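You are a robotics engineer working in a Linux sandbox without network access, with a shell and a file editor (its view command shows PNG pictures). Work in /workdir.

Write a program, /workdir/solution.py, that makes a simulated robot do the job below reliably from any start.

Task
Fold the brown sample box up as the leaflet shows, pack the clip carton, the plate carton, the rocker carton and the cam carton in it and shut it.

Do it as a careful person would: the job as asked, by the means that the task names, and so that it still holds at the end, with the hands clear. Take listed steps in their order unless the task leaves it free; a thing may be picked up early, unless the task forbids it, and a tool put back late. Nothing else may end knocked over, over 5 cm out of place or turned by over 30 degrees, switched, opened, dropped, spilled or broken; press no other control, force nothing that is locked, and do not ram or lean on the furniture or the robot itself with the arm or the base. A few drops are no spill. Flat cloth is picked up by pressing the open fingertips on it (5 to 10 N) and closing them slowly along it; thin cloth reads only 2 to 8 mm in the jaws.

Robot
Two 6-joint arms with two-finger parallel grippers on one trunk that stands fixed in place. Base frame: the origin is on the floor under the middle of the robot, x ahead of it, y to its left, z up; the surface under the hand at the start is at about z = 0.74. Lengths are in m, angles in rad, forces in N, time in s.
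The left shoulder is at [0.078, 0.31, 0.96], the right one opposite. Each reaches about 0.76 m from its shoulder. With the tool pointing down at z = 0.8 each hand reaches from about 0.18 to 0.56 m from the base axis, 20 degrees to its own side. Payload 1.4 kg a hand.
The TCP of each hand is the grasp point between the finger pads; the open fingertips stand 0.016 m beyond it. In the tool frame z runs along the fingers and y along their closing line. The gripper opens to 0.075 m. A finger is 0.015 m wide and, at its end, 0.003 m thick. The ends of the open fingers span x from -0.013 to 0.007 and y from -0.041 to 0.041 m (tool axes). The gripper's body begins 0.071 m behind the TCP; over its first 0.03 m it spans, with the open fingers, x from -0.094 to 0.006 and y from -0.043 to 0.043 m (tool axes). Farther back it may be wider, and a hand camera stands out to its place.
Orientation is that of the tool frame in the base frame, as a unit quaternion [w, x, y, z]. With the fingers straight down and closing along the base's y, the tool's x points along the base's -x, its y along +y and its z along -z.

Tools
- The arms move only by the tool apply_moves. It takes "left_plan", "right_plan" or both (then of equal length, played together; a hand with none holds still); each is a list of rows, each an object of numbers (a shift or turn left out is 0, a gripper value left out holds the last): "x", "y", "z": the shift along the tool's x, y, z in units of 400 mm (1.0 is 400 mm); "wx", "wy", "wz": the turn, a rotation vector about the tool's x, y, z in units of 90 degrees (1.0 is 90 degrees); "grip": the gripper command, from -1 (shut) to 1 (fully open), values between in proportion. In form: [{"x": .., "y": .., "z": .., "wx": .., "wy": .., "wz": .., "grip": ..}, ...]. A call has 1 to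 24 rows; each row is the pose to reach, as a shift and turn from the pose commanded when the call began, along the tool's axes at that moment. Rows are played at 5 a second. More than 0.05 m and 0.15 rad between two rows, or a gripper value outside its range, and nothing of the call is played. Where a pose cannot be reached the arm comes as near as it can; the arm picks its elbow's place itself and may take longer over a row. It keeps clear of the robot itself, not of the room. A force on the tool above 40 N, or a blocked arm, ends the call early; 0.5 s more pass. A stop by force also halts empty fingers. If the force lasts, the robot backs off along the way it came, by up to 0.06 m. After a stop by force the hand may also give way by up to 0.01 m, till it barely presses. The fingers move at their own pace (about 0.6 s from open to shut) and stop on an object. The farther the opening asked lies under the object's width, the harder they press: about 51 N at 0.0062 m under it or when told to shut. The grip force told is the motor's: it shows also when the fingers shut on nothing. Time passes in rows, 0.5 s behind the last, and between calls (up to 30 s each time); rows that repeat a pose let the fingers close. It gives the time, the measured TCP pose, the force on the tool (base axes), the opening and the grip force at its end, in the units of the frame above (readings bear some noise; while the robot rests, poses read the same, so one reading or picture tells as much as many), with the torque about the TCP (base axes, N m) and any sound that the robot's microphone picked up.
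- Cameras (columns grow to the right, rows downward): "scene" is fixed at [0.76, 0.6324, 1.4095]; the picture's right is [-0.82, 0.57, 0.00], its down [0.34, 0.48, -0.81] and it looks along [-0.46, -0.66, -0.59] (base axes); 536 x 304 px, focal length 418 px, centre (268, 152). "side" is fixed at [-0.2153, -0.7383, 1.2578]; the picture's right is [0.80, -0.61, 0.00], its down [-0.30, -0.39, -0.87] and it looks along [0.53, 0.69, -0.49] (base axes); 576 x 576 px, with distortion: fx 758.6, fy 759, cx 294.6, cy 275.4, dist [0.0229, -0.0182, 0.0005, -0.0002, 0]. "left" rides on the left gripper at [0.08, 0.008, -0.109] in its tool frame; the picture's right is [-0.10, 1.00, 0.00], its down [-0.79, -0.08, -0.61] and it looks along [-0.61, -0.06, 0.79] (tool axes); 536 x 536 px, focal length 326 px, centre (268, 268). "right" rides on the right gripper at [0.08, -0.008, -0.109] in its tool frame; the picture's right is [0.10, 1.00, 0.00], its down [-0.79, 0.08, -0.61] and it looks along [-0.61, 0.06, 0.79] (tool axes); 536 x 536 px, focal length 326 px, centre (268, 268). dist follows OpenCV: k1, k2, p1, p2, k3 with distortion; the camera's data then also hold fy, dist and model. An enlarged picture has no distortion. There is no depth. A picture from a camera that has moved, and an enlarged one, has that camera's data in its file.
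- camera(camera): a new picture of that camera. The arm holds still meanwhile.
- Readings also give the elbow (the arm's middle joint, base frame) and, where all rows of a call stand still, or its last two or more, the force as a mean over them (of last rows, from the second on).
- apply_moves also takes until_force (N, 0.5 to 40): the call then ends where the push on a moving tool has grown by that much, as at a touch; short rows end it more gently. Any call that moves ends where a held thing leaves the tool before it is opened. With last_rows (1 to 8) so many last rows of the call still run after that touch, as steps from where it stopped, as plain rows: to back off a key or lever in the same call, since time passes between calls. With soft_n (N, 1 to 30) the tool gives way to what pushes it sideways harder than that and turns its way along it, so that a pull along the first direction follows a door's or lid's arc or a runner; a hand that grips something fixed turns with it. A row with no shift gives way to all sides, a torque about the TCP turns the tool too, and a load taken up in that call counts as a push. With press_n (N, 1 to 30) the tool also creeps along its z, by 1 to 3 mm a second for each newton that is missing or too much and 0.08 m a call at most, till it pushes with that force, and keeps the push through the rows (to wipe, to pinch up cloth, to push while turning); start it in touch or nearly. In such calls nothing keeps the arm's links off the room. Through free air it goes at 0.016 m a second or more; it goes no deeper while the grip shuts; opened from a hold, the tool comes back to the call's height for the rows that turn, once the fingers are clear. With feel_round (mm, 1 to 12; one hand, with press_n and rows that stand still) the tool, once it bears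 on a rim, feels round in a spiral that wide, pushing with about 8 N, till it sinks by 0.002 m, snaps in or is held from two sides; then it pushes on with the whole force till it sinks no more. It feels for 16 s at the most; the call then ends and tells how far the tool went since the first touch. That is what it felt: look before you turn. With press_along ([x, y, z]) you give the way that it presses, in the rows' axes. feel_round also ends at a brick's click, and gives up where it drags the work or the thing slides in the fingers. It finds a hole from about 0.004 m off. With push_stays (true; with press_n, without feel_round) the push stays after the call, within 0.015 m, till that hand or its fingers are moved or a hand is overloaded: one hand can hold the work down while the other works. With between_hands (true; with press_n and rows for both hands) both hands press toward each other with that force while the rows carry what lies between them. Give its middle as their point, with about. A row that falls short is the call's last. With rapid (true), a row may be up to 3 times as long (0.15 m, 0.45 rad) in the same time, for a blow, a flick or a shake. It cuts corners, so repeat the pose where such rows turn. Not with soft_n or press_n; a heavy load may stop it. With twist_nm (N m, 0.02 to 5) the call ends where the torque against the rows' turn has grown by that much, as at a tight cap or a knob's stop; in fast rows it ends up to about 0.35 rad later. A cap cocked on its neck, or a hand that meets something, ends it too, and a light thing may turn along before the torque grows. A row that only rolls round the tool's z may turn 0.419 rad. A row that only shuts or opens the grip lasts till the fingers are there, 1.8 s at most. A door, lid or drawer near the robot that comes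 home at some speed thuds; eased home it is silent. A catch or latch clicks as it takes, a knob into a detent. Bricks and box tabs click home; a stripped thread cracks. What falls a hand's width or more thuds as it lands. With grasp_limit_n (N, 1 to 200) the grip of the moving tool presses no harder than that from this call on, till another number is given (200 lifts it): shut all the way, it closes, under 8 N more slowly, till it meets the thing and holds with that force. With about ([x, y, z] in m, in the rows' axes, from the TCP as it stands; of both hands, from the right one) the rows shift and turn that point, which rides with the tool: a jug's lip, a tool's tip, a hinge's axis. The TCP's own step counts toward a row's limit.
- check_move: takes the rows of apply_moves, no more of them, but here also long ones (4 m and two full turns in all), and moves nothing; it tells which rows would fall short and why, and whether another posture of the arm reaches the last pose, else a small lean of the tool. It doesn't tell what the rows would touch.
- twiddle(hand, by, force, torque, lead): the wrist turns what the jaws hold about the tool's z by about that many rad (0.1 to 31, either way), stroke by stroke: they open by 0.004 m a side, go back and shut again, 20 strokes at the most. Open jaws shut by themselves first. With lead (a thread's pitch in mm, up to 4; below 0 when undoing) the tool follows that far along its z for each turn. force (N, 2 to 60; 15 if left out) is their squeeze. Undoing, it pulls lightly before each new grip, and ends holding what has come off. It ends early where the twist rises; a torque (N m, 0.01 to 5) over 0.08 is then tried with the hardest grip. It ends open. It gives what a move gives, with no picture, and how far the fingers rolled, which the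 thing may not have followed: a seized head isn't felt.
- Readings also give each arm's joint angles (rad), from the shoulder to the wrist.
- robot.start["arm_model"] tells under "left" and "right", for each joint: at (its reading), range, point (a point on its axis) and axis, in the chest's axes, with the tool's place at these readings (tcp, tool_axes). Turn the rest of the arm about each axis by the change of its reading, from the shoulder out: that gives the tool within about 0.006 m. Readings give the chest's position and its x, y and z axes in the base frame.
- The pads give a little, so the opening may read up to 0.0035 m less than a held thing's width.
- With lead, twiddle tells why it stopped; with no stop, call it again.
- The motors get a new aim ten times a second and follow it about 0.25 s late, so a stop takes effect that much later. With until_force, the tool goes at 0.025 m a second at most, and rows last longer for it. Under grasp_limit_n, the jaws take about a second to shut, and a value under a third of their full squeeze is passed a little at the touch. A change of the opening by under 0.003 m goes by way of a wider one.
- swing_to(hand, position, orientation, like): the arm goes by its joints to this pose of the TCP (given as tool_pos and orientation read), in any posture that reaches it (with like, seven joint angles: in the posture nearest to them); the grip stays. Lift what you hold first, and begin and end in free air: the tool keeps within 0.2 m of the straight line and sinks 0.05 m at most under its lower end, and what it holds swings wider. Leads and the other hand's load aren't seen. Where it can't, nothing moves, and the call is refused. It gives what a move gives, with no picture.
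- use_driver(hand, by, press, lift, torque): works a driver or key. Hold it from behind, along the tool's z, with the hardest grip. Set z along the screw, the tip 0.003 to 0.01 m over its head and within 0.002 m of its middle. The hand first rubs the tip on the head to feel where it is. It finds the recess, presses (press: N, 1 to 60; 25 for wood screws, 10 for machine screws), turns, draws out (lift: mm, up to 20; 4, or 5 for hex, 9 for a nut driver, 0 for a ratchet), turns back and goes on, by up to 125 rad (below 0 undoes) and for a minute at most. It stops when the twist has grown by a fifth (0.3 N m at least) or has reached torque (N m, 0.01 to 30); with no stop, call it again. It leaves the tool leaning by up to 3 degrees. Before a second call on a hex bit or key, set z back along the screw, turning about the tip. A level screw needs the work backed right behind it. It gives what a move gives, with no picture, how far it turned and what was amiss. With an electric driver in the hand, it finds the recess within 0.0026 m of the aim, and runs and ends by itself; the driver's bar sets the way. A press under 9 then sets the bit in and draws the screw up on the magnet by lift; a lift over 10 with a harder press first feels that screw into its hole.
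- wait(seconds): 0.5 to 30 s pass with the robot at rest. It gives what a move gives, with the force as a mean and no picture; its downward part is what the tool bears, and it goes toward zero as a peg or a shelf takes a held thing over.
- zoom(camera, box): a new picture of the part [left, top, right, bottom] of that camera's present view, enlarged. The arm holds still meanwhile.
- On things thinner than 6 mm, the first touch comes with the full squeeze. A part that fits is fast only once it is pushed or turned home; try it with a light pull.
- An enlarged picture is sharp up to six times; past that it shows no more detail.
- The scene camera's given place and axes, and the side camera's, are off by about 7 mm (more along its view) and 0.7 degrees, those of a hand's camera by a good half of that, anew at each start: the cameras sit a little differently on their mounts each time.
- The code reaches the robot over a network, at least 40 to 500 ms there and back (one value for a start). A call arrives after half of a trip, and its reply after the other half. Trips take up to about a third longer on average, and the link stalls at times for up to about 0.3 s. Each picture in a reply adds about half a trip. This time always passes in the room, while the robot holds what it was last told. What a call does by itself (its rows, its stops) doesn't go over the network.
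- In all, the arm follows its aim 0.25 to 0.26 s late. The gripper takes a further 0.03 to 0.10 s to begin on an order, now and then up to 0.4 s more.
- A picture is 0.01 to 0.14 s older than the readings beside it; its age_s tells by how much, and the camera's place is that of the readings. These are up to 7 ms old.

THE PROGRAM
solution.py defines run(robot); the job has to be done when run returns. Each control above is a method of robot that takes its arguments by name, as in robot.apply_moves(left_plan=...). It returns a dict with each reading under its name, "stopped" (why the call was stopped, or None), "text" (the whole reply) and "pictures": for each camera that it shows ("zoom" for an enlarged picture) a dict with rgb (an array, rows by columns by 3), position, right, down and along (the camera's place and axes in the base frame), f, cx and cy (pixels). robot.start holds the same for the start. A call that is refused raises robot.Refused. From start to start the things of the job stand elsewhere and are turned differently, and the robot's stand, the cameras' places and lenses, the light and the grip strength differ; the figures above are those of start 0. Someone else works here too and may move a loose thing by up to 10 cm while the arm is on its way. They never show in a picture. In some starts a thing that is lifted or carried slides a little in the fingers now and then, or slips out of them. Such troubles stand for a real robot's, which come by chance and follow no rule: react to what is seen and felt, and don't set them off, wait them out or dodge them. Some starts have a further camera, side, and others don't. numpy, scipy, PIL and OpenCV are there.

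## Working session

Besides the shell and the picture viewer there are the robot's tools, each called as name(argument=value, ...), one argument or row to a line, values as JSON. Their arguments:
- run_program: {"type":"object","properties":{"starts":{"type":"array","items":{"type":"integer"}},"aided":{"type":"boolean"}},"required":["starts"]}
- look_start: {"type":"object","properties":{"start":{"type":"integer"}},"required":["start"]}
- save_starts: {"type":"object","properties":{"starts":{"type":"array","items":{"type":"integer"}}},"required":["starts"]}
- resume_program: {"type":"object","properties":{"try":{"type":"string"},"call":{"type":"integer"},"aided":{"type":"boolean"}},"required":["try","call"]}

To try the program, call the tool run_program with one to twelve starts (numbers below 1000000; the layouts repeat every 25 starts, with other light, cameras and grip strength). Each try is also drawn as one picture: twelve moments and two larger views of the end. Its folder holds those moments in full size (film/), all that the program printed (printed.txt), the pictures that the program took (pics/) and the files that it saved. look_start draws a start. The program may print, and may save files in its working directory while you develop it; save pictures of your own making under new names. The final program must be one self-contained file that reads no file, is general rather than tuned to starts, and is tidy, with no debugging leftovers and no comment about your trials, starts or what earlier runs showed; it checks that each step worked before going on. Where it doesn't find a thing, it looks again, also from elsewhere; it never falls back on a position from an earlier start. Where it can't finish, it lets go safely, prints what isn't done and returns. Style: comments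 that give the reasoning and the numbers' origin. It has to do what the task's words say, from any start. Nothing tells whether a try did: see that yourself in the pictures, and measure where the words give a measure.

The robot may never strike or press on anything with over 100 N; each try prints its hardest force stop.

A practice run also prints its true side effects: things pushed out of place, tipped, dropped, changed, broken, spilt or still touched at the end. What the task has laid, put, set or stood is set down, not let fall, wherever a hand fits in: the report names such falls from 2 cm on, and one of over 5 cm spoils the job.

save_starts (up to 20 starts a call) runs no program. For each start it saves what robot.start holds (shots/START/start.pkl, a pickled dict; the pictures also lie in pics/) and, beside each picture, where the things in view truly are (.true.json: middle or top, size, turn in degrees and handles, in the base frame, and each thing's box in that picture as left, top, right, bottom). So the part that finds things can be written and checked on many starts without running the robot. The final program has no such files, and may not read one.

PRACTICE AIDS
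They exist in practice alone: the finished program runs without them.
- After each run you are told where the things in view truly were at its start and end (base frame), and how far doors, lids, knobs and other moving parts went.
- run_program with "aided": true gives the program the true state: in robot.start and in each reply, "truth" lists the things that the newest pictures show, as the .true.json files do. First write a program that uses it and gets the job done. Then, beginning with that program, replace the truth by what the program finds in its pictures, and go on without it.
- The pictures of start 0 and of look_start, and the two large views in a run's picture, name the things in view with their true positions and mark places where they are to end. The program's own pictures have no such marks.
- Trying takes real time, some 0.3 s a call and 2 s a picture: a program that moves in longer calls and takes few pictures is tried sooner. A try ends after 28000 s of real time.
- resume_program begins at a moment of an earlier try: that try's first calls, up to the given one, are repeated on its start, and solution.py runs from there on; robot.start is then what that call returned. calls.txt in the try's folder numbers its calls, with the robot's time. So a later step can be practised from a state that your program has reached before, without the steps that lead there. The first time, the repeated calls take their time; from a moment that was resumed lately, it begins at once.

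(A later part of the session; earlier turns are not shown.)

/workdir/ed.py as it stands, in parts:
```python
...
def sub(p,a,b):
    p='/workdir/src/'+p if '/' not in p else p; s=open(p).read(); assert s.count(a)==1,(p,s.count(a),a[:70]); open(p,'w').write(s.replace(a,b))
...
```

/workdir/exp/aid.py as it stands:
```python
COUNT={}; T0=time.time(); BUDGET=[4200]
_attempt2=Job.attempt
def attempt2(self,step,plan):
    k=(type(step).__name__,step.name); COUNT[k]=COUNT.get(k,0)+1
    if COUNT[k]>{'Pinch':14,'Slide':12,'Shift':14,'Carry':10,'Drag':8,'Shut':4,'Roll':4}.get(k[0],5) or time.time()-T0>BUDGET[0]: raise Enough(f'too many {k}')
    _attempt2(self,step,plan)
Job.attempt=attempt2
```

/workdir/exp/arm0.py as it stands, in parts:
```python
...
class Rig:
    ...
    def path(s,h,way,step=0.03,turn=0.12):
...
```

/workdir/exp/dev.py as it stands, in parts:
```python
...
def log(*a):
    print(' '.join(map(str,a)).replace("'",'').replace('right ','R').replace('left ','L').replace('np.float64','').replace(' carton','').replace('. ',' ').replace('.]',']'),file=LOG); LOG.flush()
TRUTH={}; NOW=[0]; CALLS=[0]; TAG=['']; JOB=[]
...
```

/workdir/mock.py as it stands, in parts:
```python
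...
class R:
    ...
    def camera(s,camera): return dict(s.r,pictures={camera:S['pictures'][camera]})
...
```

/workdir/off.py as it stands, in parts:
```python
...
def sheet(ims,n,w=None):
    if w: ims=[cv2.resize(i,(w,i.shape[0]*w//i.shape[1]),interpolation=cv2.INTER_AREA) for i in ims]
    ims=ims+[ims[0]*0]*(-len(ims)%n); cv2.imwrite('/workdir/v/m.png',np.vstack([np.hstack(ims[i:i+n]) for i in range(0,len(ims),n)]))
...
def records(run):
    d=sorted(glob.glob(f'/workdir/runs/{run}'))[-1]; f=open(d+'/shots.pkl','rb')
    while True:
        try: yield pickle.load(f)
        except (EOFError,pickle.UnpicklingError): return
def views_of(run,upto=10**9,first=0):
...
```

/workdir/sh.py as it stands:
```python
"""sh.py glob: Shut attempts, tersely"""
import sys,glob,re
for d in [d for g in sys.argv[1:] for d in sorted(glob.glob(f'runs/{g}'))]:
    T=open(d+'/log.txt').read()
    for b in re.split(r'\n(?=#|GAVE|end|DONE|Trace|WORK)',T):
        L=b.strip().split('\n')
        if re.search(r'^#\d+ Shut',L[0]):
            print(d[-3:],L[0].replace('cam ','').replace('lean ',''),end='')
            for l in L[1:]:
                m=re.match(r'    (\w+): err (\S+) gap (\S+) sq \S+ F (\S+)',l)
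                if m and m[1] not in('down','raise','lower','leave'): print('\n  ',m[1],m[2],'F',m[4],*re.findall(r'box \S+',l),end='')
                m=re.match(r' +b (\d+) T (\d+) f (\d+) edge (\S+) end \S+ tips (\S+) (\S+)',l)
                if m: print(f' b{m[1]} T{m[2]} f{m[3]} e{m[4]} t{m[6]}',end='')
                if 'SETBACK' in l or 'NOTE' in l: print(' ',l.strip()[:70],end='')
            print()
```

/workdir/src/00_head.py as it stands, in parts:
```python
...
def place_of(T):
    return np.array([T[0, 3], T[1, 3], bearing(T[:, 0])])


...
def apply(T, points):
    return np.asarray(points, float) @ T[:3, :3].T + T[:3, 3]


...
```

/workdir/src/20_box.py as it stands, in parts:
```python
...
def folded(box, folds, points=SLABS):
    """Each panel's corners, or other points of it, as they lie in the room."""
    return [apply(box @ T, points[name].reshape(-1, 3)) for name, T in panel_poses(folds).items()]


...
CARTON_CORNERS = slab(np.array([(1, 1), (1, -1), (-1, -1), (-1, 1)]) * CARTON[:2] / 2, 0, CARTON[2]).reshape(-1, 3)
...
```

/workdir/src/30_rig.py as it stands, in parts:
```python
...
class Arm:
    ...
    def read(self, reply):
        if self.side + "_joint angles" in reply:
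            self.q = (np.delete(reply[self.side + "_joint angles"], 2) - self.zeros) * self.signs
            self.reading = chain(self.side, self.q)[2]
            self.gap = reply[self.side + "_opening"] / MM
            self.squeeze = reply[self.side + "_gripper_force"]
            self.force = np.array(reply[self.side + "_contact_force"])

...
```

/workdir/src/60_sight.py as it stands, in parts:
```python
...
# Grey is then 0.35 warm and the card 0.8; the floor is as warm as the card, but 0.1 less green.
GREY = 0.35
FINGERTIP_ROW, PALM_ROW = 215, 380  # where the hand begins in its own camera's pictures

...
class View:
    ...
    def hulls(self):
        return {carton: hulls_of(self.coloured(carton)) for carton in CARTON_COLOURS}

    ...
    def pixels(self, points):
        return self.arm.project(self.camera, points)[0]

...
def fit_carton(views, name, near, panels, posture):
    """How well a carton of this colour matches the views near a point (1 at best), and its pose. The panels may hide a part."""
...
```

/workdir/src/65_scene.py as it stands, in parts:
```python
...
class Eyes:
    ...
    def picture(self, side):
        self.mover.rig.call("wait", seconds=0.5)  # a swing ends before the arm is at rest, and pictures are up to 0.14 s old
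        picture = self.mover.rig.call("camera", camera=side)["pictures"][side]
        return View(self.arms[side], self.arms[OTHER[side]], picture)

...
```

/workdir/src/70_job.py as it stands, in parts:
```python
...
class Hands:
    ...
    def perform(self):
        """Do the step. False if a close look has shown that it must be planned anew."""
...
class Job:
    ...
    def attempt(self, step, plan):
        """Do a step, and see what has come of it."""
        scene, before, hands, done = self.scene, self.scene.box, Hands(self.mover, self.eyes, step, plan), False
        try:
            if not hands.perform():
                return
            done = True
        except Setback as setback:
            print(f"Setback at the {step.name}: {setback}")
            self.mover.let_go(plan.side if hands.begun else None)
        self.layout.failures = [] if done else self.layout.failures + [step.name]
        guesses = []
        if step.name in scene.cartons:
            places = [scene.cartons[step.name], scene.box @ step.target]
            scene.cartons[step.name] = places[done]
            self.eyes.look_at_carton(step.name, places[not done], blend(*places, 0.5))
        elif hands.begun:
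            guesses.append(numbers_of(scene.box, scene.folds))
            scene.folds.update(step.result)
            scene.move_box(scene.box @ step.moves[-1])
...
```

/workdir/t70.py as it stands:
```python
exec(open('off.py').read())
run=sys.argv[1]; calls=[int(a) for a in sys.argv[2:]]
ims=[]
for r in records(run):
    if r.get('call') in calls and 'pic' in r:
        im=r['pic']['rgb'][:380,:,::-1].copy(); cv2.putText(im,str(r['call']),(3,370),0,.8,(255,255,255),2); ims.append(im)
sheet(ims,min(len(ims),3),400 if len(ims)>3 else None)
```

View /workdir/v/m.png

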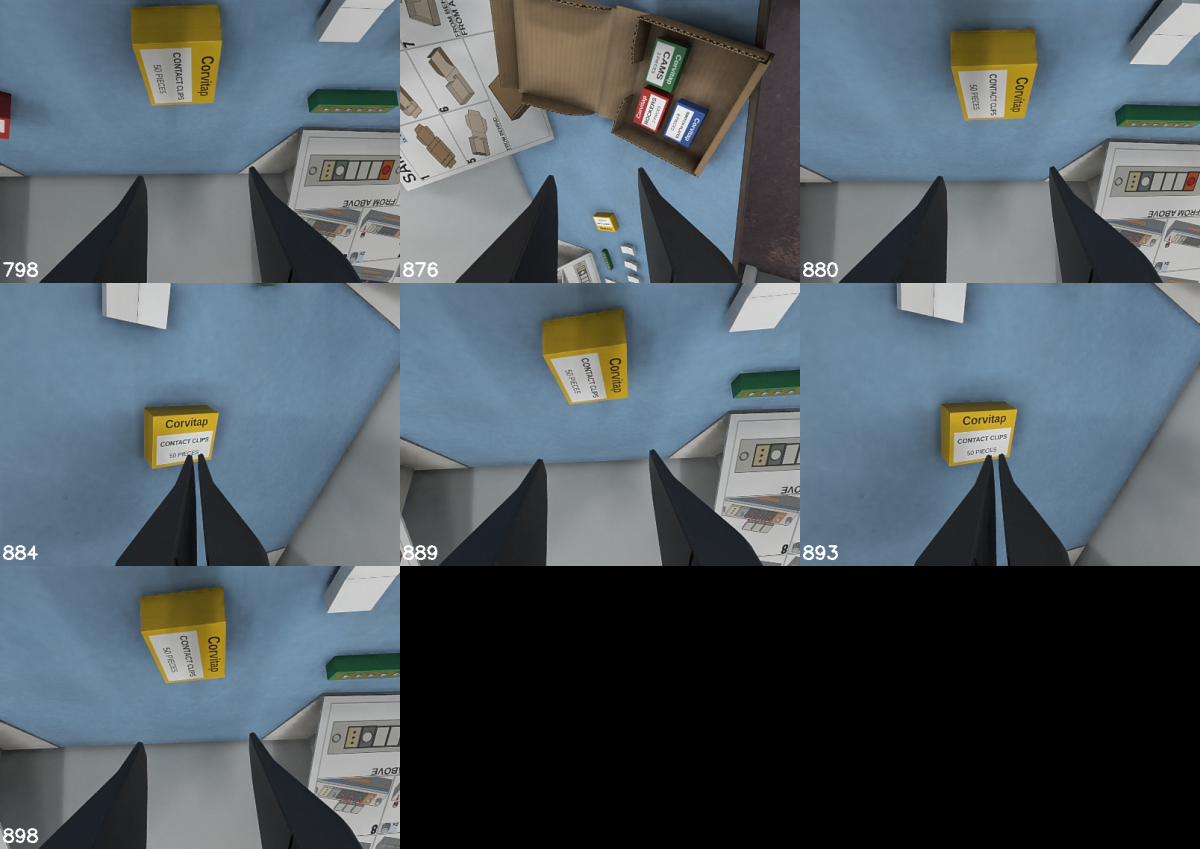

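```bash
cd /workdir && cat > t80.py <<'E'
exec(open('off.py').read())
run=sys.argv[1]; name=sys.argv[2]+' carton'; calls=[int(a) for a in sys.argv[3:]]
arms,V,cal=views_of(run,max(calls),min(calls))
ims=[]
for v in V:
    if v.r['call'] not in calls: continue
    r=v.r; panels=folded(r['box'],r['folds']); near=r['cartons'].get(name)
    if near is None: near=last
    last=near
    s,c=fit_carton([v],name,near[:2,3],panels,np.eye(4))
    tr=r.get('truth'); 
    print(r['call'],round(s,2),None if c is None else np.round(place_of(c),3),'q',v.q,'cam',v.camera[:3,3], {k:x for k,x in tr.items() if sys.argv[2] in k} if isinstance(tr,dict) else str(tr)[:200])
    im=v.rgb[:380,:,::-1].copy()
    for T,col in ((c,(0,0,255)),(near,(0,255,0))):
        if T is None: continue
        P=v.pixels(apply(T,CARTON_CORNERS))
        cv2.polylines(im,[cv2.convexHull((P*16).astype(np.int32))],True,col,1,cv2.LINE_AA,4)
    cv2.putText(im,str(r['call']),(3,370),0,.8,(255,255,255),2); ims.append(im)
sheet(ims,min(3,len(ims)))
E
python3 t80.py '081_start439' clip 798 880 884 889 893 898 | cut -c1-420; sed -n 1,112p src/10_kin.py | grep -n "def \|^[A-Z_]* =" ; sed -n '/^class Arm/,/^class Rig/p' src/30_rig.py
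```

```text
798 0.6 [ 0.675  0.122 81.   ] q [-0.246  1.292  0.52   0.557  0.176  0.253] cam [0.588 0.198 0.848] {'clip carton': {'name': 'clip carton', 'centre': [0.693, 0.122, 0.75], 'size': [0.054, 0.042, 0.02], 'yaw': -35.0, 'tilt': 0, 'foot_top_z': [0.74, 0.76], 't': 1463.3}}
880 0.59 [ 0.679  0.15  96.   ] q [-0.25   1.257  0.613  0.517  0.178  0.246] cam [0.581 0.197 0.842] {'clip carton': {'name': 'clip carton', 'centre': [0.693, 0.122, 0.75], 'size': [0.054, 0.042, 0.02], 'yaw': -35.0, 'tilt': 0, 'foot_top_z': [0.74, 0.76], 't': 1591.2}}
884 0.9 [  0.694   0.119 -38.25 ] q [-0.309  1.18   0.737  0.703  0.067  1.672] cam [0.669 0.238 0.915] {'clip carton': {'name': 'clip carton', 'centre': [0.693, 0.122, 0.75], 'size': [0.054, 0.042, 0.02], 'yaw': -35.0, 'tilt': 0, 'foot_top_z': [0.74, 0.76], 't': 1598.9}}
889 0.66 [ 0.682  0.14  45.   ] q [-0.229  1.281  0.557  0.569  0.292  0.38 ] cam [0.592 0.213 0.842] {'clip carton': {'name': 'clip carton', 'centre': [0.693, 0.122, 0.75], 'size': [0.054, 0.042, 0.02], 'yaw': -35.0, 'tilt': 0, 'foot_top_z': [0.74, 0.76], 't': 1606.3}}
893 0.9 [  0.694   0.119 -36.75 ] q [-0.312  1.192  0.712  0.716  0.074  1.667] cam [0.67  0.236 0.914] {'clip carton': {'name': 'clip carton', 'centre': [0.693, 0.122, 0.75], 'size': [0.054, 0.042, 0.02], 'yaw': -35.0, 'tilt': 0, 'foot_top_z': [0.74, 0.76], 't': 1613.8}}
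898 0.62 [ 0.666  0.127 69.   ] q [-0.232  1.265  0.585  0.543  0.269  0.349] cam [0.59  0.21  0.844] {'clip carton': {'name': 'clip carton', 'centre': [0.693, 0.122, 0.75], 'size': [0.054, 0.042, 0.02], 'yaw': -35.0, 'tilt': 0, 'foot_top_z': [0.74, 0.76], 't': 1621.3}}
6:WRIST_TO_TCP = np.array([0.044, 0.0, 0.1663])
7:ARM_BASE = {"left": np.array([0.06, 0.3, 0.96]), "right": np.array([0.06, -0.3, 0.96])}
8:JOINT_LOW = np.array([-2.583, -1.536, 0.035, -1.536, -1.536, -2.059])
9:JOINT_HIGH = np.array([2.583, 2.059, 3.054, 1.536, 1.536, 2.059])
10:STIFFNESS = np.array([80.0, 80.0, 80.0, 10.0, 10.0, 10.0])  # N m per rad that a joint is pushed off its aim
15:FINGER_BALLS = np.array([(6, 14, 2), (-7, 14, 2), (5, 0, 3), (-19, 0, 3), (3, -15, 5), (-13, -16, 5), (-30, -17, 5),
19:BODY_BALLS = np.array([(-14, 24, -80, 25), (-14, -24, -80, 25), (-74, 24, -80, 25), (-74, -24, -80, 25),
23:ARM_RADII = np.array([42, 42, 50, 42, 40, 42, 48, 55, 42, 42]) * MM
24:RADII = np.r_[FINGER_BALLS[:, 2], FINGER_BALLS[:, 2], BODY_BALLS[:, 3], ARM_RADII]
28:def dot(a, b):
32:def chain(side, q):
41:    def lean(angle):
58:def joints_for(side, T):
76:def joint_room(q):
81:def wind_up(side, q, force, at):
87:def weight_torques(side, q):
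96:def balls(side, q, gap):
class Arm:
    """What is known of one arm: its last command, and how its true pose differs from the one it reads."""

    def __init__(self, side, start):
        self.side = side
        # The readings count some of the left arm's joints the other way, and have a dummy in third place.
        self.signs = np.array((-1, 1, 1, 1, -1, -1) if side == "left" else (1,) * 6)
        self.zeros = np.array((0, 0, 0, 0, math.pi / 2, 0))
        self.home = joints_for(side, pose(facing(180), ARM_BASE[side] + (0.3, 0, -0.11)))
        self.set_errors(USUAL_ERRORS)
        self.read(start)
        self.command, self.grip = self.reading, self.gap
        picture = start["pictures"][side]
        axes = rot(rotvec(np.array([picture["right"], picture["down"], picture["along"]]).T))
        self.mount = inv(self.reading) @ pose(axes, picture["position"])
        self.focal, self.centre = picture["f"], np.array([picture["cx"], picture["cy"]]) - 0.5

    def read(self, reply):
        if self.side + "_joint angles" in reply:
            self.q = (np.delete(reply[self.side + "_joint angles"], 2) - self.zeros) * self.signs
            self.reading = chain(self.side, self.q)[2]
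            self.gap = reply[self.side + "_opening"] / MM
            self.squeeze = reply[self.side + "_gripper_force"]
            self.force = np.array(reply[self.side + "_contact_force"])

    def set_errors(self, errors):
        """The stand's error counts from the home posture, where the robot's own readings are nearly right."""
        self.errors, self.stand = errors, np.eye(4)
        read, bent = chain(self.side, self.home)[2], self.true_pose(self.home)
        self.stand = pose(p=read[:3, 3]) @ nudge(errors[2]) @ pose(p=-bent[:3, 3])

    def true_pose(self, q):
        offset, sag = self.errors[:2]
        return self.stand @ chain(self.side, q + offset + sag * weight_torques(self.side, q))[2]

    def camera_pose(self, q):
        return self.true_pose(q) @ self.mount @ nudge(self.errors[3])

    def project(self, camera, points):
        """Pixels and depths of points, seen from one pose of the hand's camera or from each of many."""
        local = (points - camera[..., None, :3, 3]) @ camera[..., :3, :3]
        return self.centre + self.focal * local[..., :2] / np.maximum(local[..., 2:], 0.01), local[..., 2]

    @property
    def pose(self):
        return self.true_pose(self.q)

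    @property
    def balls(self):
        return balls(self.side, joints_for(self.side, self.pose), self.gap)

    @property
    def holds_carton(self):
        return self.grip < 1 and self.gap > CARTON[1] - 5

    def aim(self, frame, k):
        """The joint angles to command so that the tool truly takes a key and pushes as it says."""
        offset, sag = self.errors[:2]
        T = inv(self.stand) @ frame @ k.T
        q = joints_for(self.side, T)
        push = wind_up(self.side, q, k.force @ frame[:3, :3].T, dot(T[..., :3, :3], k.at[..., None, :]) + T[..., :3, 3])
        return q - offset - sag * weight_torques(self.side, q) + push


class Rig:
```

View /workdir/v/m.png

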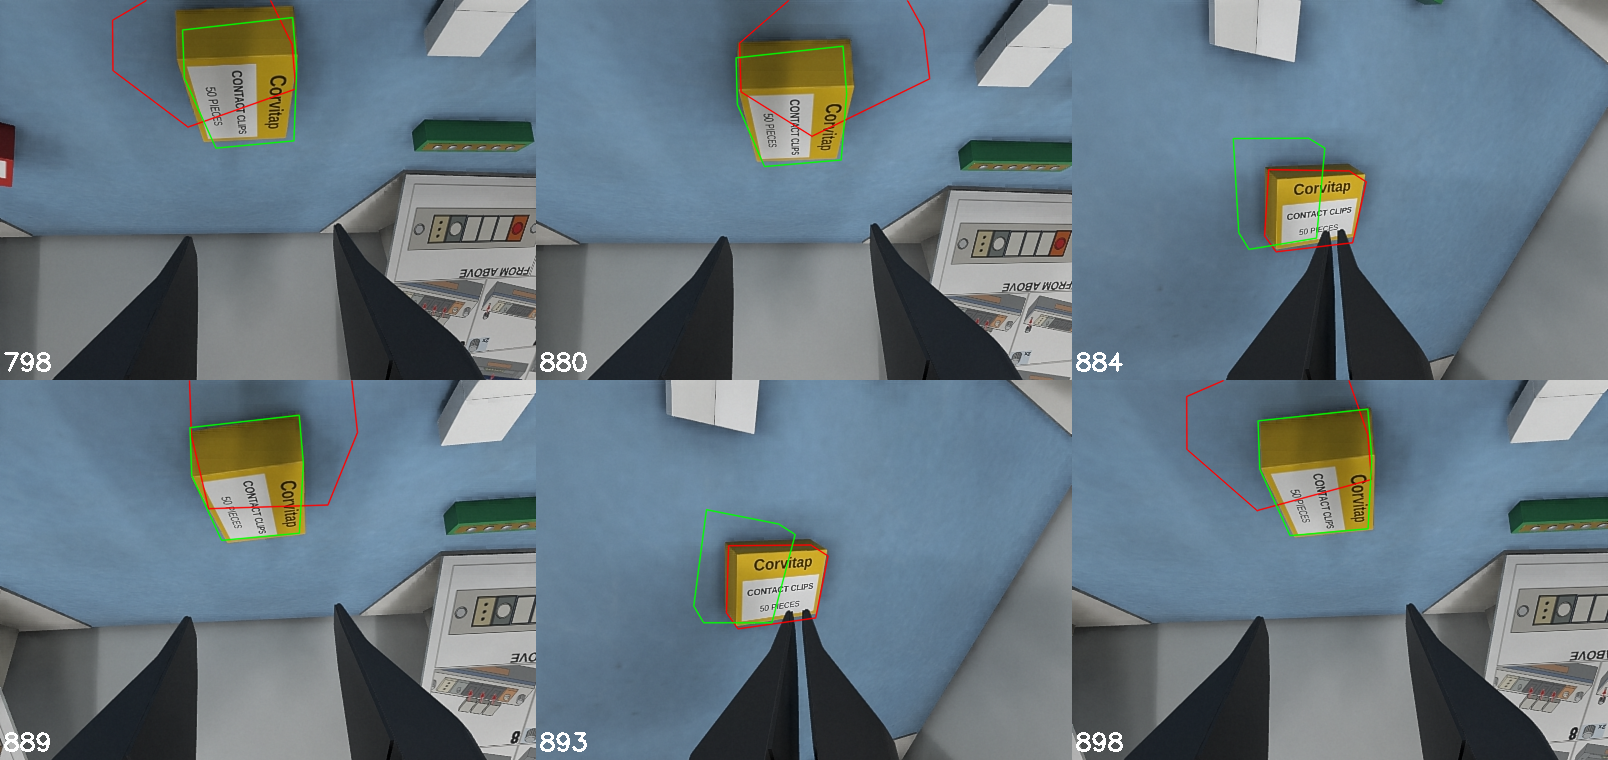

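```bash
cd /workdir && cat > t81.py <<'E'
exec(open('off.py').read())
run=sys.argv[1]; name=sys.argv[2]+' carton'; calls=[int(a) for a in sys.argv[3:]]
arms,V,cal=views_of(run,max(calls),min(calls))
ims=[]
for v in V:
    if v.r['call'] not in calls: continue
    hull=v.hulls[name]>0
    inl=v.label&hull; out=v.label&~hull&(ndimage.distance_transform_edt(~hull)<60)&(v.free>0)
    print(v.r['call'],'label in hull warm',np.percentile(v.warm[inl],[5,50,95]),'light',np.percentile(v.light[inl],[5,25,50,95]),'| outside',out.sum(),np.percentile(v.warm[out],[5,50,95]),np.percentile(v.light[out],[5,50,95]))
    ims.append(np.dstack([v.table,hull,v.label]).astype(np.uint8)[:380]*255)
sheet(ims,min(3,len(ims)),400)
E
python3 t81.py '081_start439' clip 798 880 884 | cut -c1-300; ls t*.py | tr '\n' ' '; grep -l "fit_carton\|find_carton" t*.py
```

```text
798 label in hull warm [0.589 0.595 0.599] light [0.131 0.422 0.505 0.628] | outside 27577 [0.181 0.2   0.238] [-0.127  0.214  0.307]
880 label in hull warm [0.59  0.594 0.599] light [0.139 0.44  0.52  0.602] | outside 32825 [0.186 0.208 0.277] [-0.223  0.146  0.272]
884 label in hull warm [0.37  0.378 0.484] light [0.032 0.35  0.417 0.513] | outside 418 [0.16  0.335 0.557] [-0.634 -0.407 -0.124]
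t0.py t1.py t10.py t11.py t12.py t13.py t14.py t15.py t16.py t17.py t18.py t19.py t2.py t20.py t21.py t22.py t23.py t24.py t3.py t30.py t31.py t32.py t33.py t34.py t35.py t36.py t37.py t4.py t40.py t41.py t42.py t43.py t44.py t45.py t46.py t47.py t48.py t49.py t5.py t50.py t51.py t52.py t53.py t54.py t55.py t56.py t57.py t58.py t59.py t6.py t60.py t61.py t62.py t63.py t64.py t65.py t66.py t67.py t68.py t69.py t7.py t70.py t71.py t72.py t73.py t74.py t75.py t76.py t77.py t78.py t79.py t8.py t80.py t81.py t9.py tr.py t21.py
t35.py
t61.py
t65.py
t71.py
t73.py
t75.py
t80.py
```

View /workdir/v/m.png

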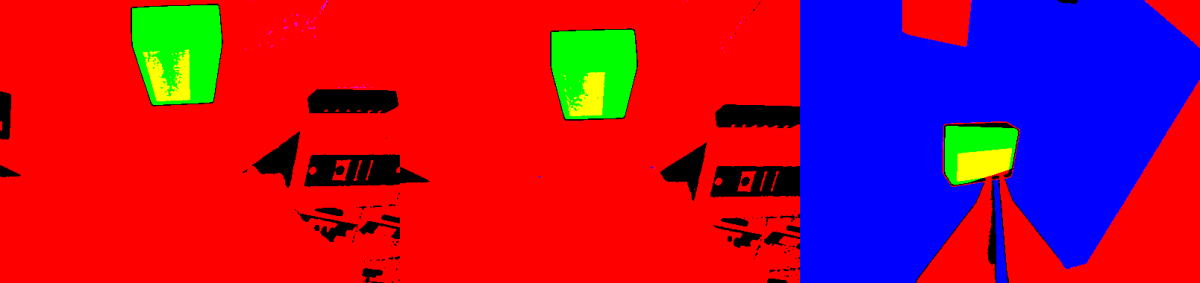

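```bash
cd /workdir && cat > t82.py <<'E'
exec(open('off.py').read())
for d in sorted(glob.glob('runs/'+sys.argv[1])):
    rows={'left':[],'right':[]}
    for r in records(os.path.basename(d)):
        if r['kind']!='shot': continue
        red, green, blue = cv2.split(np.log(cv2.GaussianBlur(r['pic']["rgb"].astype(np.float32), (0, 0), 0.8) + 6))
        colours = np.array([red - blue, green - (red + blue) / 2, (red + green + blue) / 3])
        palm = np.median(colours[:, 440:500, 150:400], axis=(1, 2))
        table = np.abs(colours[0] - palm[0] + 0.42) < 0.2
        ok=table.sum()>5000
        ref = np.median(colours[:, table], axis=1) if ok else palm + (-GREY, 0.04, 1)
        rows[r['cam']].append([r['call'],ok,*palm,*ref])
    for s,a in rows.items():
        a=np.array(a); m=np.median(a[:,5:],0); dev=a[:,5:]-m
        odd=[(int(x[0]),int(x[1]),round(e[0],2),round(e[1],2)) for x,e in zip(a,dev) if abs(e[0])>0.07 or abs(e[1])>0.03]
        print(d[-8:],s[0],len(a),'ref',m,'p5/95 warm',np.percentile(dev[:,0],[5,95]),'first',round(dev[0,0],2),'odd',odd[:8],len(odd))
E
python3 t82.py '081*' | sed 's/np.float64//g' | cut -c1-330
```

```text
start437 l 95 ref [-0.347  0.036  4.775] p5/95 warm [-0.008  0.015] first -0.0 odd [] 0
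start437 r 82 ref [-0.384  0.059  4.619] p5/95 warm [-0.008  0.019] first -0.01 odd [] 0
start438 l 35 ref [-0.263  0.057  4.742] p5/95 warm [-0.008  0.013] first 0.01 odd [] 0
start438 r 74 ref [-0.216  0.048  4.726] p5/95 warm [-0.008  0.017] first -0.01 odd [] 0
start439 l 92 ref [-0.382  0.032  4.823] p5/95 warm [-0.21   0.006] first 0.0 odd [(798, 0, (-0.2), (0.01)), (802, 0, (-0.2), (0.01)), (880, 0, (-0.21), (0.01)), (889, 0, (-0.21), (0.01)), (898, 0, (-0.22), (0.01)), (902, 0, (-0.19), (0.01)), (934, 0, (-0.21), (0.01)), (943, 0, (-0.22), (0.01))] 10
start439 r 87 ref [-0.33   0.032  4.715] p5/95 warm [-0.005  0.009] first -0.01 odd [] 0
start440 l 75 ref [-0.264  0.026  4.849] p5/95 warm [-0.008  0.012] first 0.0 odd [] 0
start440 r 128 ref [-0.269  0.02   4.862] p5/95 warm [-0.007  0.009] first -0.01 odd [] 0
start441 l 80 ref [-0.28   0.04   4.865] p5/95 warm [-0.009  0.009] first -0.0 odd [] 0
start441 r 103 ref [-0.316  0.041  4.759] p5/95 warm [-0.008  0.012] first -0.01 odd [] 0
start442 l 70 ref [-0.269  0.041  5.13 ] p5/95 warm [-0.008  0.007] first 0.0 odd [] 0
start442 r 132 ref [-0.154  0.034  4.986] p5/95 warm [-0.008  0.01 ] first 0.0 odd [] 0
start443 l 88 ref [-0.273  0.045  4.918] p5/95 warm [-0.011  0.007] first 0.0 odd [] 0
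start443 r 143 ref [-0.322  0.028  4.921] p5/95 warm [-0.014  0.01 ] first -0.0 odd [] 0
start444 l 91 ref [-0.343  0.036  4.818] p5/95 warm [-0.007  0.011] first 0.01 odd [] 0
start444 r 120 ref [-0.3    0.041  4.742] p5/95 warm [-0.012  0.016] first -0.02 odd [] 0
start445 l 84 ref [-0.275  0.054  4.677] p5/95 warm [-0.005  0.007] first -0.0 odd [] 0
start445 r 114 ref [-0.345  0.041  4.847] p5/95 warm [-0.006  0.013] first -0.01 odd [] 0
start447 l 80 ref [-0.155  0.     4.859] p5/95 warm [-0.01   0.013] first 0.01 odd [] 0
start447 r 128 ref [-0.274  0.033  4.82 ] p5/95 warm [-0.009  0.016] first -0.01 odd [(12, 1, (0.09), (0.0)), (30, 1, (0.1), (0.0)), (49, 1, (0.09), (-0.0)), (126, 1, (0.1), (-0.0)), (950, 1, (0.1), (-0.0))] 5
start448 l 72 ref [-0.306  0.038  4.782] p5/95 warm [-0.011  0.023] first -0.0 odd [] 0
start448 r 191 ref [-0.137  0.026  4.751] p5/95 warm [-0.008  0.007] first -0.01 odd [] 0
start449 l 45 ref [-0.381  0.055  4.806] p5/95 warm [-0.011  0.012] first 0.01 odd [] 0
start449 r 113 ref [-0.321  0.032  4.862] p5/95 warm [-0.007  0.006] first 0.0 odd [] 0
```

```bash
cd /workdir && cat > e_tmp.py <<'E'
from ed import *
sub('src/60_sight.py','''        palm = np.median(colours[:, 440:500, 150:400], axis=(1, 2))
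        table = np.abs(colours[0] - palm[0] + 0.42) < 0.2
        reference = np.median(colours[:, table], axis=1) if table.sum() > 5000 else palm + (-GREY, 0.04, 1)
''','''        # The table's colour is known from this camera's earlier pictures, and in its first one roughly from the grey palm's.
        palm = np.median(colours[:, 440:500, 150:400], axis=(1, 2))
        expected = np.median(arm.table_colours or [palm + (-0.4, 0.04, 1)], axis=0)
        table = np.abs(colours[0] - expected[0]) < (0.12 if len(arm.table_colours) > 2 else 0.2)
        reference = np.median(colours[:, table], axis=1) if table.sum() > 5000 else expected
        arm.table_colours.append(reference)
''')
sub('src/60_sight.py','GREY = 0.35\n','')
sub('src/30_rig.py','''np.array([picture["cx"], picture["cy"]]) - 0.5
''','''np.array([picture["cx"], picture["cy"]]) - 0.5
        self.table_colours = []
''')
sub('src/70_job.py','''        try:
            if not hands.perform():
                return
            done = True
''','''        self.layout.failures.append(step.name)
        try:
            if not hands.perform():
                return
            done, self.layout.failures = True, []
''')
sub('src/70_job.py','''        self.layout.failures = [] if done else self.layout.failures + [step.name]
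''','')
E
python3 e_tmp.py; grep -n GREY src/*.py exp/aid.py exp/dev.py| head; python3 sh.py '081_start448*' | cut -c1-250 | head -30; awk '/^#717/,/^#1098/' runs/081_start448/log.txt | cut -c1-200 | head -120
```

```text
448 #1029 Shut lid r17 167 44>-120 x-14 | 155 55>65 x81 141 54>60 x76 
   wings 0,5,-1 F 0,0,2 b90 T150 f52 e82,103 t98,104
   catch -2,0,-2 F 2,1,0 b90 T156 f68 e80,79 t73,87
   curl -3,-1,-1 F 0,2,2 b84 T155 f90 e64,73 t58,82
   tuck -2,-5,5 F -1,-1,4 b86 T166 f102 e60,45 t59,52
   enter -2,-8,8 F -1,0,10 b86 T166 f90 e68,46 t83,74
   home 0,-8,17 F -6,-2,18 box 5,3,1 b86 T166 f91 e68,44 t73,66 b51 T98 f62 e-50,191 t25,205
448 #1098 Shut lid r19 166 48>-117 x1 | 155 34>65 x79 141 54>60 x76 
   wings -7,3,-6 F 1,-1,-2 box 0,3,0 b86 T153 f61 e77,91 t74,146
   catch -3,1,-2 F 1,0,0 box 0,3,0 b84 T156 f65 e77,82 t70,88
   curl -3,0,-1 F 0,2,1 box 0,3,0 b84 T156 f94 e62,69 t56,84
   tuck -3,-2,3 F -2,1,7 box 0,3,0 b86 T166 f103 e60,44 t59,53
   enter -2,-5,9 F -5,0,13 box 1,3,1 b86 T166 f88 e69,46 t79,75
   home 0,-5,18 F -4,-2,19 box 3,6,0 b86 T166 f88 e69,46 t69,67 b50 T98 f62 e-52,191 t22,205
448 #1166 Shut lid r19 166 48>-117 x1 | 155 34>65 x79 141 54>60 x76 
   wings -8,2,-5 F 0,-1,-1 b84 T152 f61 e76,93 t74,146
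   catch -3,-1,-1 F 1,0,1 box 0,3,0 b84 T156 f66 e76,82 t67,89
   curl -3,-1,-1 F 0,2,2 box 0,3,0 b84 T155 f97 e60,71 t54,83
   tuck -3,-2,4 F -2,1,4 box 0,3,0 b86 T165 f103 e60,46 t58,54
   enter -3,-4,9 F -4,-1,13 b86 T166 f88 e69,46 t79,75
   home -1,-5,18 F -6,-2,18 box 3,5,0 b86 T166 f88 e69,46 t69,67 b52 T99 f62 e-48,190 t23,205
448 #1232 Shut lid r19 166 48>-117 x1 | 155 34>65 x79 141 54>60 x76 
   wings -7,2,-6 F -2,0,-1 b85 T153 f61 e77,91 t75,145
   catch -4,0,-3 F -3,-2,0 b84 T156 f64 e78,80 t71,87
   curl -3,0,-2 F 1,2,1 b84 T157 f91 e65,68 t57,83
   tuck -3,-2,4 F -2,0,7 b86 T166 f100 e62,45 t61,53
   enter -3,-5,8 F -3,0,15 b86 T166 f88 e69,46 t79,75
   home -1,-6,17 F -4,-2,18 box 2,4,0 b86 T166 f88 e69,46 t69,66 b51 T98 f62 e-50,190 t24,207
#717 Carry rocker l30 cam 66 lean 0>-180 x151 | to 310,-142,19
    above: err 0,1,-2 gap 62/62 sq 0 F 2,-4,-1 
    down: err 1,-2,4 gap 62/62 sq 0 F 1,-1,1 
    grip: err 1,0,2 gap 41/42 sq 20 F 1,0,0 
    lift: err 0,1,-6 gap 41/42 sq 20 F 0,0,-1 
    near: err -1,-1,4 gap 41/42 sq 20 F -1,-1,0 
    lower: err -2,3,0 gap 41/42 sq 21 F -1,7,2 
    open: err -1,1,-2 gap 49/49 sq 0 F 0,-2,-1 
    leave: err -2,2,-6 gap 49/49 sq 0 F 0,1,0 
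    look 2: [0.0, 0.0] [0.7 0.6 0.1] []
  => 306,-136,20 {} 
#743 Carry plate l21 cam 129 lean 0>-180 x84 | to 370,-121,19
    above: err 0,3,-1 gap 62/62 sq 0 F -2,2,1 
    down: err 1,-2,2 gap 62/62 sq 0 F 0,-1,0 
    grip: err -1,0,0 gap 42/42 sq 21 F 0,0,1 
    lift: err -2,0,-4 gap 42/42 sq 21 F -1,0,-2 
    near: err -1,0,3 gap 42/42 sq 21 F 0,-1,1 
    lower: err -2,2,1 gap 42/42 sq 21 F -2,5,2 
    open: err -1,-1,0 gap 49/49 sq 0 F 0,-2,1 
    leave: err -1,1,-7 gap 49/49 sq 0 F -1,3,0 
    look 2: [0.0, 0.0] [0.7 0.6 0.1] []
  => 364,-119,19 {} 
#768 Carry cam r13 cam -103 lean 45>-103 x135 | to 389,-176,19
    above: err 0,1,2 gap 62/62 sq 0 F -3,-1,0 
    down: err 0,3,4 gap 62/62 sq 0 F -2,-2,2 
    grip: err 1,1,2 gap 41/42 sq 21 F -2,-1,-1 
    lift: err -3,-2,-8 gap 41/42 sq 21 F 0,0,-1 
    near: err -1,1,2 gap 41/42 sq 21 F 0,-2,2 
    lower: err -1,1,1 gap 41/42 sq 21 F -4,1,7 
    open: err 1,0,3 gap 49/49 sq 0 F 0,0,2 
    leave: err -3,1,-3 gap 49/49 sq 0 F 1,1,-4 
    look 2: [0.0, 0.0] [0.7 0.6 0.1] []
  => 400,-174,19 {} 
#793 Carry cam r50 cam 180 lean 0>-180 x43 | to 389,-176,19
    above: err 2,2,1 gap 54/54 sq 0 F 4,0,0 
    down: err 2,1,8 gap 54/54 sq 0 F -2,0,4 
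    grip: err -1,1,5 gap 41/42 sq 21 F -2,-1,2 
    lift: err -1,2,-4 gap 41/42 sq 21 F -2,0,-1 
    near: err 1,1,2 gap 41/42 sq 22 F -1,-1,2 
    lower: err 1,1,2 gap 41/42 sq 20 F 1,1,4 
    open: err 1,1,2 gap 49/49 sq 0 F -1,0,1 
    leave: err -2,1,-3 gap 49/49 sq 0 F -1,0,-1 
    look 2: [0.0, 0.0] [0.7 0.6 0.1] []
  => 391,-176,19 {} 
#818 Carry clip l13 cam 80 lean 45>80 x341 | to 329,-196,19
    above: err 1,1,1 gap 74/74 sq 0 F -4,1,0 
    down: err 2,0,3 gap 74/74 sq 0 F 0,0,2 
    grip: err 1,0,0 gap 53/54 sq 22 F 0,0,0 
    lift: err -2,2,-7 gap 53/54 sq 22 F 1,0,-1 
    near: err -2,0,2 gap 53/54 sq 23 F 0,0,3 
    lower: err -2,5,-2 gap 53/54 sq 22 F -1,0,2 
    open: err 0,1,0 gap 62/61 sq 0 F 0,1,1 
    leave: err 1,1,-5 gap 62/61 sq 0 F 0,-5,-2 
    look 2: [0.0, 0.0] [0.7 0.6 0.1] []
  => 327,-190,19 {} 
#858 Carry cam r50 cam 173 lean 0>-180 x43 | to 384,-177,20
    above: err 1,0,1 gap 54/54 sq 0 F -1,0,1 
    down: err 2,1,14 gap 54/54 sq 0 F -2,0,7 
  SETBACK down the fingers did not get to their place (down)
    look 2: [0.0, 0.02] [0.5 0.5 0.1] []
  => 401,-184,10 {} TRUE {Lback ear: 80}
#892 Carry plate r47 cam -176 lean 0>-180 x27 | to 373,-129,16
    above: err 0,0,-1 gap 54/54 sq 0 F -1,1,0 
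    down: err 2,3,37 gap 54/54 sq 0 F -1,-2,19 
  SETBACK down the fingers did not get to their place (down)
    look 2: [0.0, 0.0] [0.7 0.5 0.1] []
  => 363,-116,20 {} TRUE {Lback ear: 80}
#924 Carry plate r44 cam -177 lean 15>-177 x25 | to 371,-127,16
    above: err 1,0,2 gap 54/54 sq 0 F 0,-2,1 
    down: err 3,-2,5 gap 54/54 sq 0 F 0,-1,4 
    grip: err 2,-1,3 gap 42/42 sq 23 F 2,0,3 
    lift: err -3,-1,-4 gap 42/42 sq 23 F 1,0,-1 
    near: err 2,0,2 gap 42/42 sq 23 F 0,-1,2 
    lower: err -3,-1,-1 gap 42/42 sq 22 F 2,0,1 
    open: err -1,-1,0 gap 49/49 sq 0 F 0,-1,0 
    leave: err -2,-1,-3 gap 49/49 sq 0 F -1,-1,-2 
    look 2: [0.0, 0.0] [0.7 0.5 0.1] []
  => 362,-126,15 {} TRUE {Lback ear: 80}
#961 Carry cam r42 cam 174 lean 15>-6 x47 | to 387,-176,17
    above: err 2,2,1 gap 54/54 sq 0 F 3,1,-1 
    down: err 4,3,23 gap 54/54 sq 0 F -3,-1,9 
  SETBACK down the fingers did not get to their place (down)
    look 2: [0.0, 0.0] [0.7 0.5 0.1] []
  => 401,-178,9 {} TRUE {Lback ear: 80}
#992 Carry plate r45 cam 178 lean 15>178 x20 | to 375,-123,15
    above: err 0,2,3 gap 54/54 sq 0 F 0,0,1 
    down: err 2,1,2 gap 54/54 sq 0 F -1,0,2 
    grip: err 1,1,1 gap 42/42 sq 22 F 1,1,1 
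    lift: err -2,0,-4 gap 42/42 sq 22 F 0,0,-1 
    near: err 1,-1,2 gap 42/42 sq 23 F -1,0,0 
    lower: err -4,-2,-2 gap 42/42 sq 22 F 1,0,2 
    open: err -2,-1,-1 gap 49/49 sq 0 F -1,-1,1 
    leave: err -1,-1,-4 gap 49/49 sq 0 F -1,0,-1 
    look 2: [0.0, 0.0] [0.7 0.5 0.1] []
  => 365,-126,12 {} TRUE {Lback ear: 80}
#1029 Shut lid r17 cam 167 lean 44>-120 x-14 | cam 155 lean 55>65 x81 cam 141 lean 54>60 x76 
    down: err 0,-3,3 gap 75/75 sq 0 F 0,-1,1 
    raise: err 1,4,2 gap 75/75 sq 0 F 0,-1,2 
    wings: err 0,5,-1 gap 74/75 sq 0 F 0,0,2 {front wall: 89, wall top: 86, inner wall: 93, Rlid wing: 90, lid: 60, Llid wing: 91, lid flap: 52} 
        b 90 T 150 f 52 edge 82,103 end 48,117 tips 24,102 98,104 tilt -2
    lower: err -1,-1,-2 gap 74/75 sq 0 F 4,1,1 
    catch: err -2,0,-2 gap 48/46 sq 1 F 2,1,0 {lid: 66, lid flap: 68} 
        b 90 T 156 f 68 edge 80,79 end 54,105 tips 25,92 73,87 tilt 7
    curl: err -3,-1,-1 gap 46/46 sq 1 F 0,2,2 {lid: 71, lid flap: 90} 
        b 84 T 155 f 90 edge 64,73 end 49,106 tips 13,90 58,82 tilt 11
    tuck: err -2,-5,5 gap 46/46 sq 1 F -1,-1,4 {lid: 80, lid flap: 102} 
        b 86 T 166 f 102 edge 60,45 end 59,81 tips 17,71 59,52 tilt 25
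    enter: err -2,-8,8 gap 68/68 sq 0 F -1,0,10 {lid flap: 90} 
        b 86 T 166 f 90 edge 68,46 end 59,81 tips 15,68 83,74 tilt -5
    home: err 0,-8,17 gap 57/56 sq 1 F -6,-2,18 {} box 5,3,1
        b 86 T 166 f 91 edge 68,44 end 60,80 tips 16,66 73,66 tilt 0
    leave: err -1,0,-3 gap 75/75 sq 0 F 0,-1,-2 {lid: 47, lid flap: 62} box 4,4,1
        b 51 T 98 f 62 edge -50,191 end -84,178 tips -50,205 25,205 tilt 0
    look 2: [0.0, 0.05] [0.8 0.7 0.1] [(48, (1.0)), (51, (0.9)), (60, (1.0))]
  => 352,-153,15 {back wall: 51, lid: 48, lid flap: 60, Rback ear: 91} 
#1098 Shut lid r19 cam 166 lean 48>-117 x1 | cam 155 lean 34>65 x79 cam 141 lean 54>60 x76 
```

```bash
cd /workdir && grep "camera" runs/081_start448/calls.txt | awk '$1>760 && $1<1110 {printf "%s ",$1}'
```

```text
762 765 768 773 780 787 790 793 798 805 812 815 818 822 830 838 841 844 847 851 854 858 863 871 874 877 880 884 888 892 896 904 908 911 914 918 921 924 928 935 942 945 948 951 954 958 961 965 973 976 979 982 985 989 992 996 1003 1010 1013 1016 1019 1022 1026 1029 1033 1045 1050 1054 1058 1062 1066 1070 1078 1081 1084 1087 1090 1093 1098 1102 
```

```bash
cd /workdir && python3 t70.py '081_start448' 787 812 815 838 841 854 858 863 871 1019 1022 1026
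```

```text
(no output)
```

View /workdir/v/m.png

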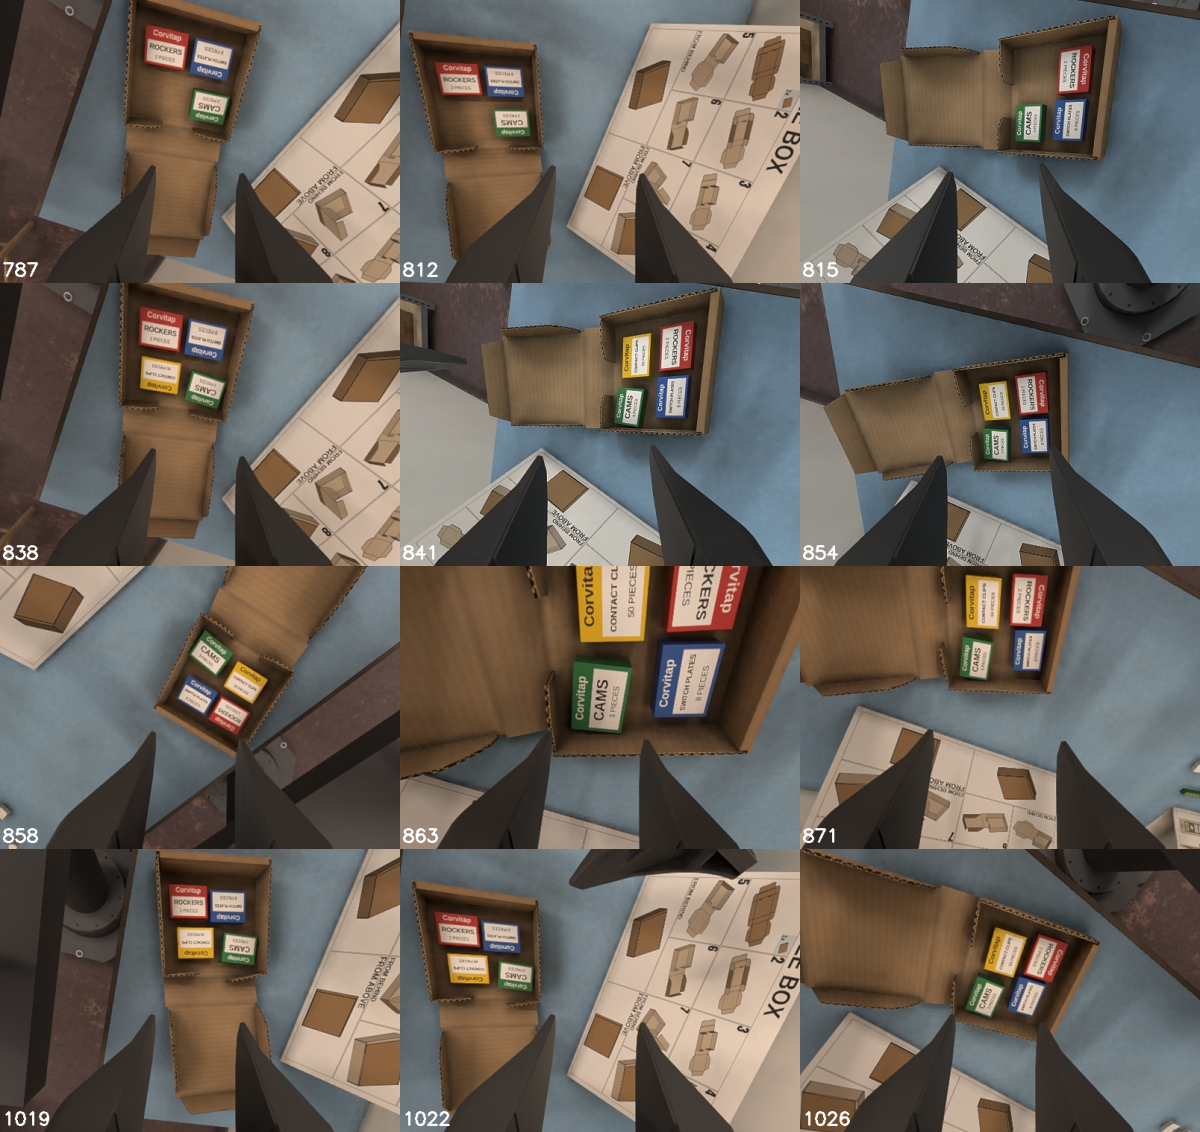

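```bash
cd /workdir && awk '/^#413/,/^#577/' runs/081_start438/log.txt | cut -c1-200 | head -90;  grep "camera" runs/081_start438/calls.txt | awk '$1>460 && $1<600 {printf "%s ",$1}'
```

```text
#413 Pinch inner wall r27 cam 180 lean 2>90 x0 | 
    near: err -1,2,3 gap 75/75 sq 0 F 0,0,1 
    press: err -1,2,-6 gap 75/75 sq 0 F 2,2,19 
    grip: err 0,1,-6 gap 69/70 sq 17 F 1,3,18 
    lift: err -1,0,-7 gap 57/66 sq 0 F -1,4,19 
    open: err 0,3,-3 gap 74/75 sq 0 F -2,0,10 
    leave: err 1,-3,2 gap 75/75 sq 0 F 2,0,0 
    look 2: [0.0, 0.0] [0.6 0.7 0.1] [(6, (1.1))]
  => 410,-124,0 {wall top: 6} 
#431 Pinch inner wall r31 cam 180 lean 2>90 x0 | 
    near: err -1,2,3 gap 75/75 sq 0 F 3,1,1 
    press: err 0,2,-6 gap 75/75 sq 0 F 1,1,19 
    grip: err 0,1,-6 gap 68/70 sq 14 F 0,3,19 
  NOTE stopped in row 6 (Rhand): the held thing Lthe tool; the commanded pose is now the measured one
    lift: err 1,2,-10 gap 44/65 sq 0 F -1,3,17 
    open: err 2,10,-3 gap 74/75 sq 0 F -1,3,8 
    leave: err 1,-3,-4 gap 75/75 sq 0 F -6,-4,-1 
    look 2: [0.0, 0.0] [0.7 0.7 0.1] [(11, (1.1))]
  => 408,-146,1 {wall top: 11} 
#449 Pinch inner wall r45 cam 180 lean 0>-180 x0 | 
    near: err 0,3,3 gap 75/75 sq 0 F 0,0,1 
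    press: err -1,2,-6 gap 75/75 sq 0 F -2,0,20 
    grip: err 0,0,-6 gap 66/70 sq 12 F 1,3,20 
    lift: err 0,2,-9 gap 48/64 sq 3 F 2,2,18 
    open: err 1,9,-2 gap 74/75 sq 0 F 0,3,7 
    leave: err 0,0,1 gap 75/75 sq 0 F -5,-3,0 
    look 2: [0.0, 0.0] [0.7 0.8 0.1] [(12, (1.0))]
  => 409,-165,1 {} 
#466 Pinch inner wall r45 cam 180 lean 0>-180 x0 | 
    near: err 0,3,4 gap 75/75 sq 0 F -1,1,0 
    press: err 0,2,-5 gap 75/75 sq 0 F 1,1,19 
    grip: err 0,0,-6 gap 66/70 sq 12 F 0,4,20 
    lift: err 1,1,-7 gap 54/63 sq 4 F 0,3,19 
    open: err 2,9,-3 gap 74/75 sq 0 F 0,2,8 
    leave: err 1,-1,1 gap 75/75 sq 0 F -5,-3,0 
    look 2: [0.0, 0.0] [0.8 0.8 0.1] [(13, (1.0))]
  => 407,-181,1 {Rback ear: 94} 
#483 Roll front wall l12 cam -163 lean 44>133 x-49 | cam -137 lean 32>-60 x6 cam 90 lean 18>-33 x66 
    down: err 1,0,3 gap 4/3 sq 0 F 1,0,2 
  NOTE stopped in row 4 (Lhand): the force on the tool passed its limit at 40 N (the readings are from after the stop); the commanded pose is now the measured one
  SETBACK raise stopped in row 4 (Lhand): the force on the tool passed its limit at 40 N (the readings
    look 2: [0.0, 0.0] [0.4 0.6 0.1] [(1, (1.1)), (12, (5.3)), (4, (5.5))]
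  => 406,-183,1 {inner wall: 4} 
#505 Roll front wall l12 cam -167 lean 37>142 x-49 | cam -137 lean 32>-60 x6 cam 90 lean 18>-33 x66 
    down: err 1,-1,2 gap 2/3 sq 0 F 1,0,1 
    raise: err 2,-5,8 gap 74/75 sq 0 F 0,3,0 
      ra w15 t45 i6 along 36 off -70 tips 73,81 139,48 F 3,0 sq0 H16 
    over: err -2,37,-26 gap 50/50 sq 1 F -1,3,3 
      ov w11 t56 i5 along 1 off -47 tips 79,32 127,17 F 3,3 sq1 H16 
  SETBACK over the fingers did not get to their place (over)
    look 2: [0.0, 0.0] [0.4 0.5 0.1] [(10, (0.7)), (38, (4.8)), (6, (5.2))]
  => 407,-184,1 {front wall: 10, wall top: 38, Rfront ear: 67} 
#531 Ear Rfront ear l26 cam -137 lean 20>90 x-64 | cam -85 lean 40>-97 x-80 
    down: err 0,-1,3 gap 4/4 sq 0 F 1,-2,0 
    sweep: err -9,-4,3 gap 4/4 sq 0 F 0,1,0 
    leave: err -2,0,-4 gap 4/4 sq 0 F 2,-2,0 
    look 2: [0.0, 0.0] [0.3 0.6 0.1] [(93, (0.9)), (79, (0.3))]
  => 404,-183,1 {front wall: 7, Rfront ear: 93} 
#552 Roll front wall l13 cam -163 lean 44>133 x-49 | cam -137 lean 32>-60 x6 cam 90 lean 18>-33 x66 
    down: err -1,-3,2 gap 4/3 sq 0 F 0,0,2 
    raise: err 1,0,3 gap 75/75 sq 1 F -2,6,2 
      ra w15 t50 i5 along 30 off -69 tips 69,71 129,28 F 6,2 sq1 H17 
    over: err -3,34,-31 gap 50/50 sq 0 F 1,2,2 
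      ov w12 t44 i5 along -14 off -47 tips 77,27 121,4 F 2,2 sq0 H17 
  SETBACK over the fingers did not get to their place (over)
    look 2: [0.0, 0.0] [0.4 0.5 0.1] [(12, (0.8)), (36, (4.8)), (9, (5.1))]
  => 405,-185,1 {front wall: 12, inner wall: 9, Rfront ear: 74} TRUE {wall top: 41}
#577 Roll front wall l12 cam -167 lean 37>142 x-49 | cam -137 lean 32>-60 x6 cam 90 lean 18>-33 x66 
462 466 470 479 483 487 502 505 509 516 518 528 531 535 549 552 556 562 564 574 577 581 588 590 
```

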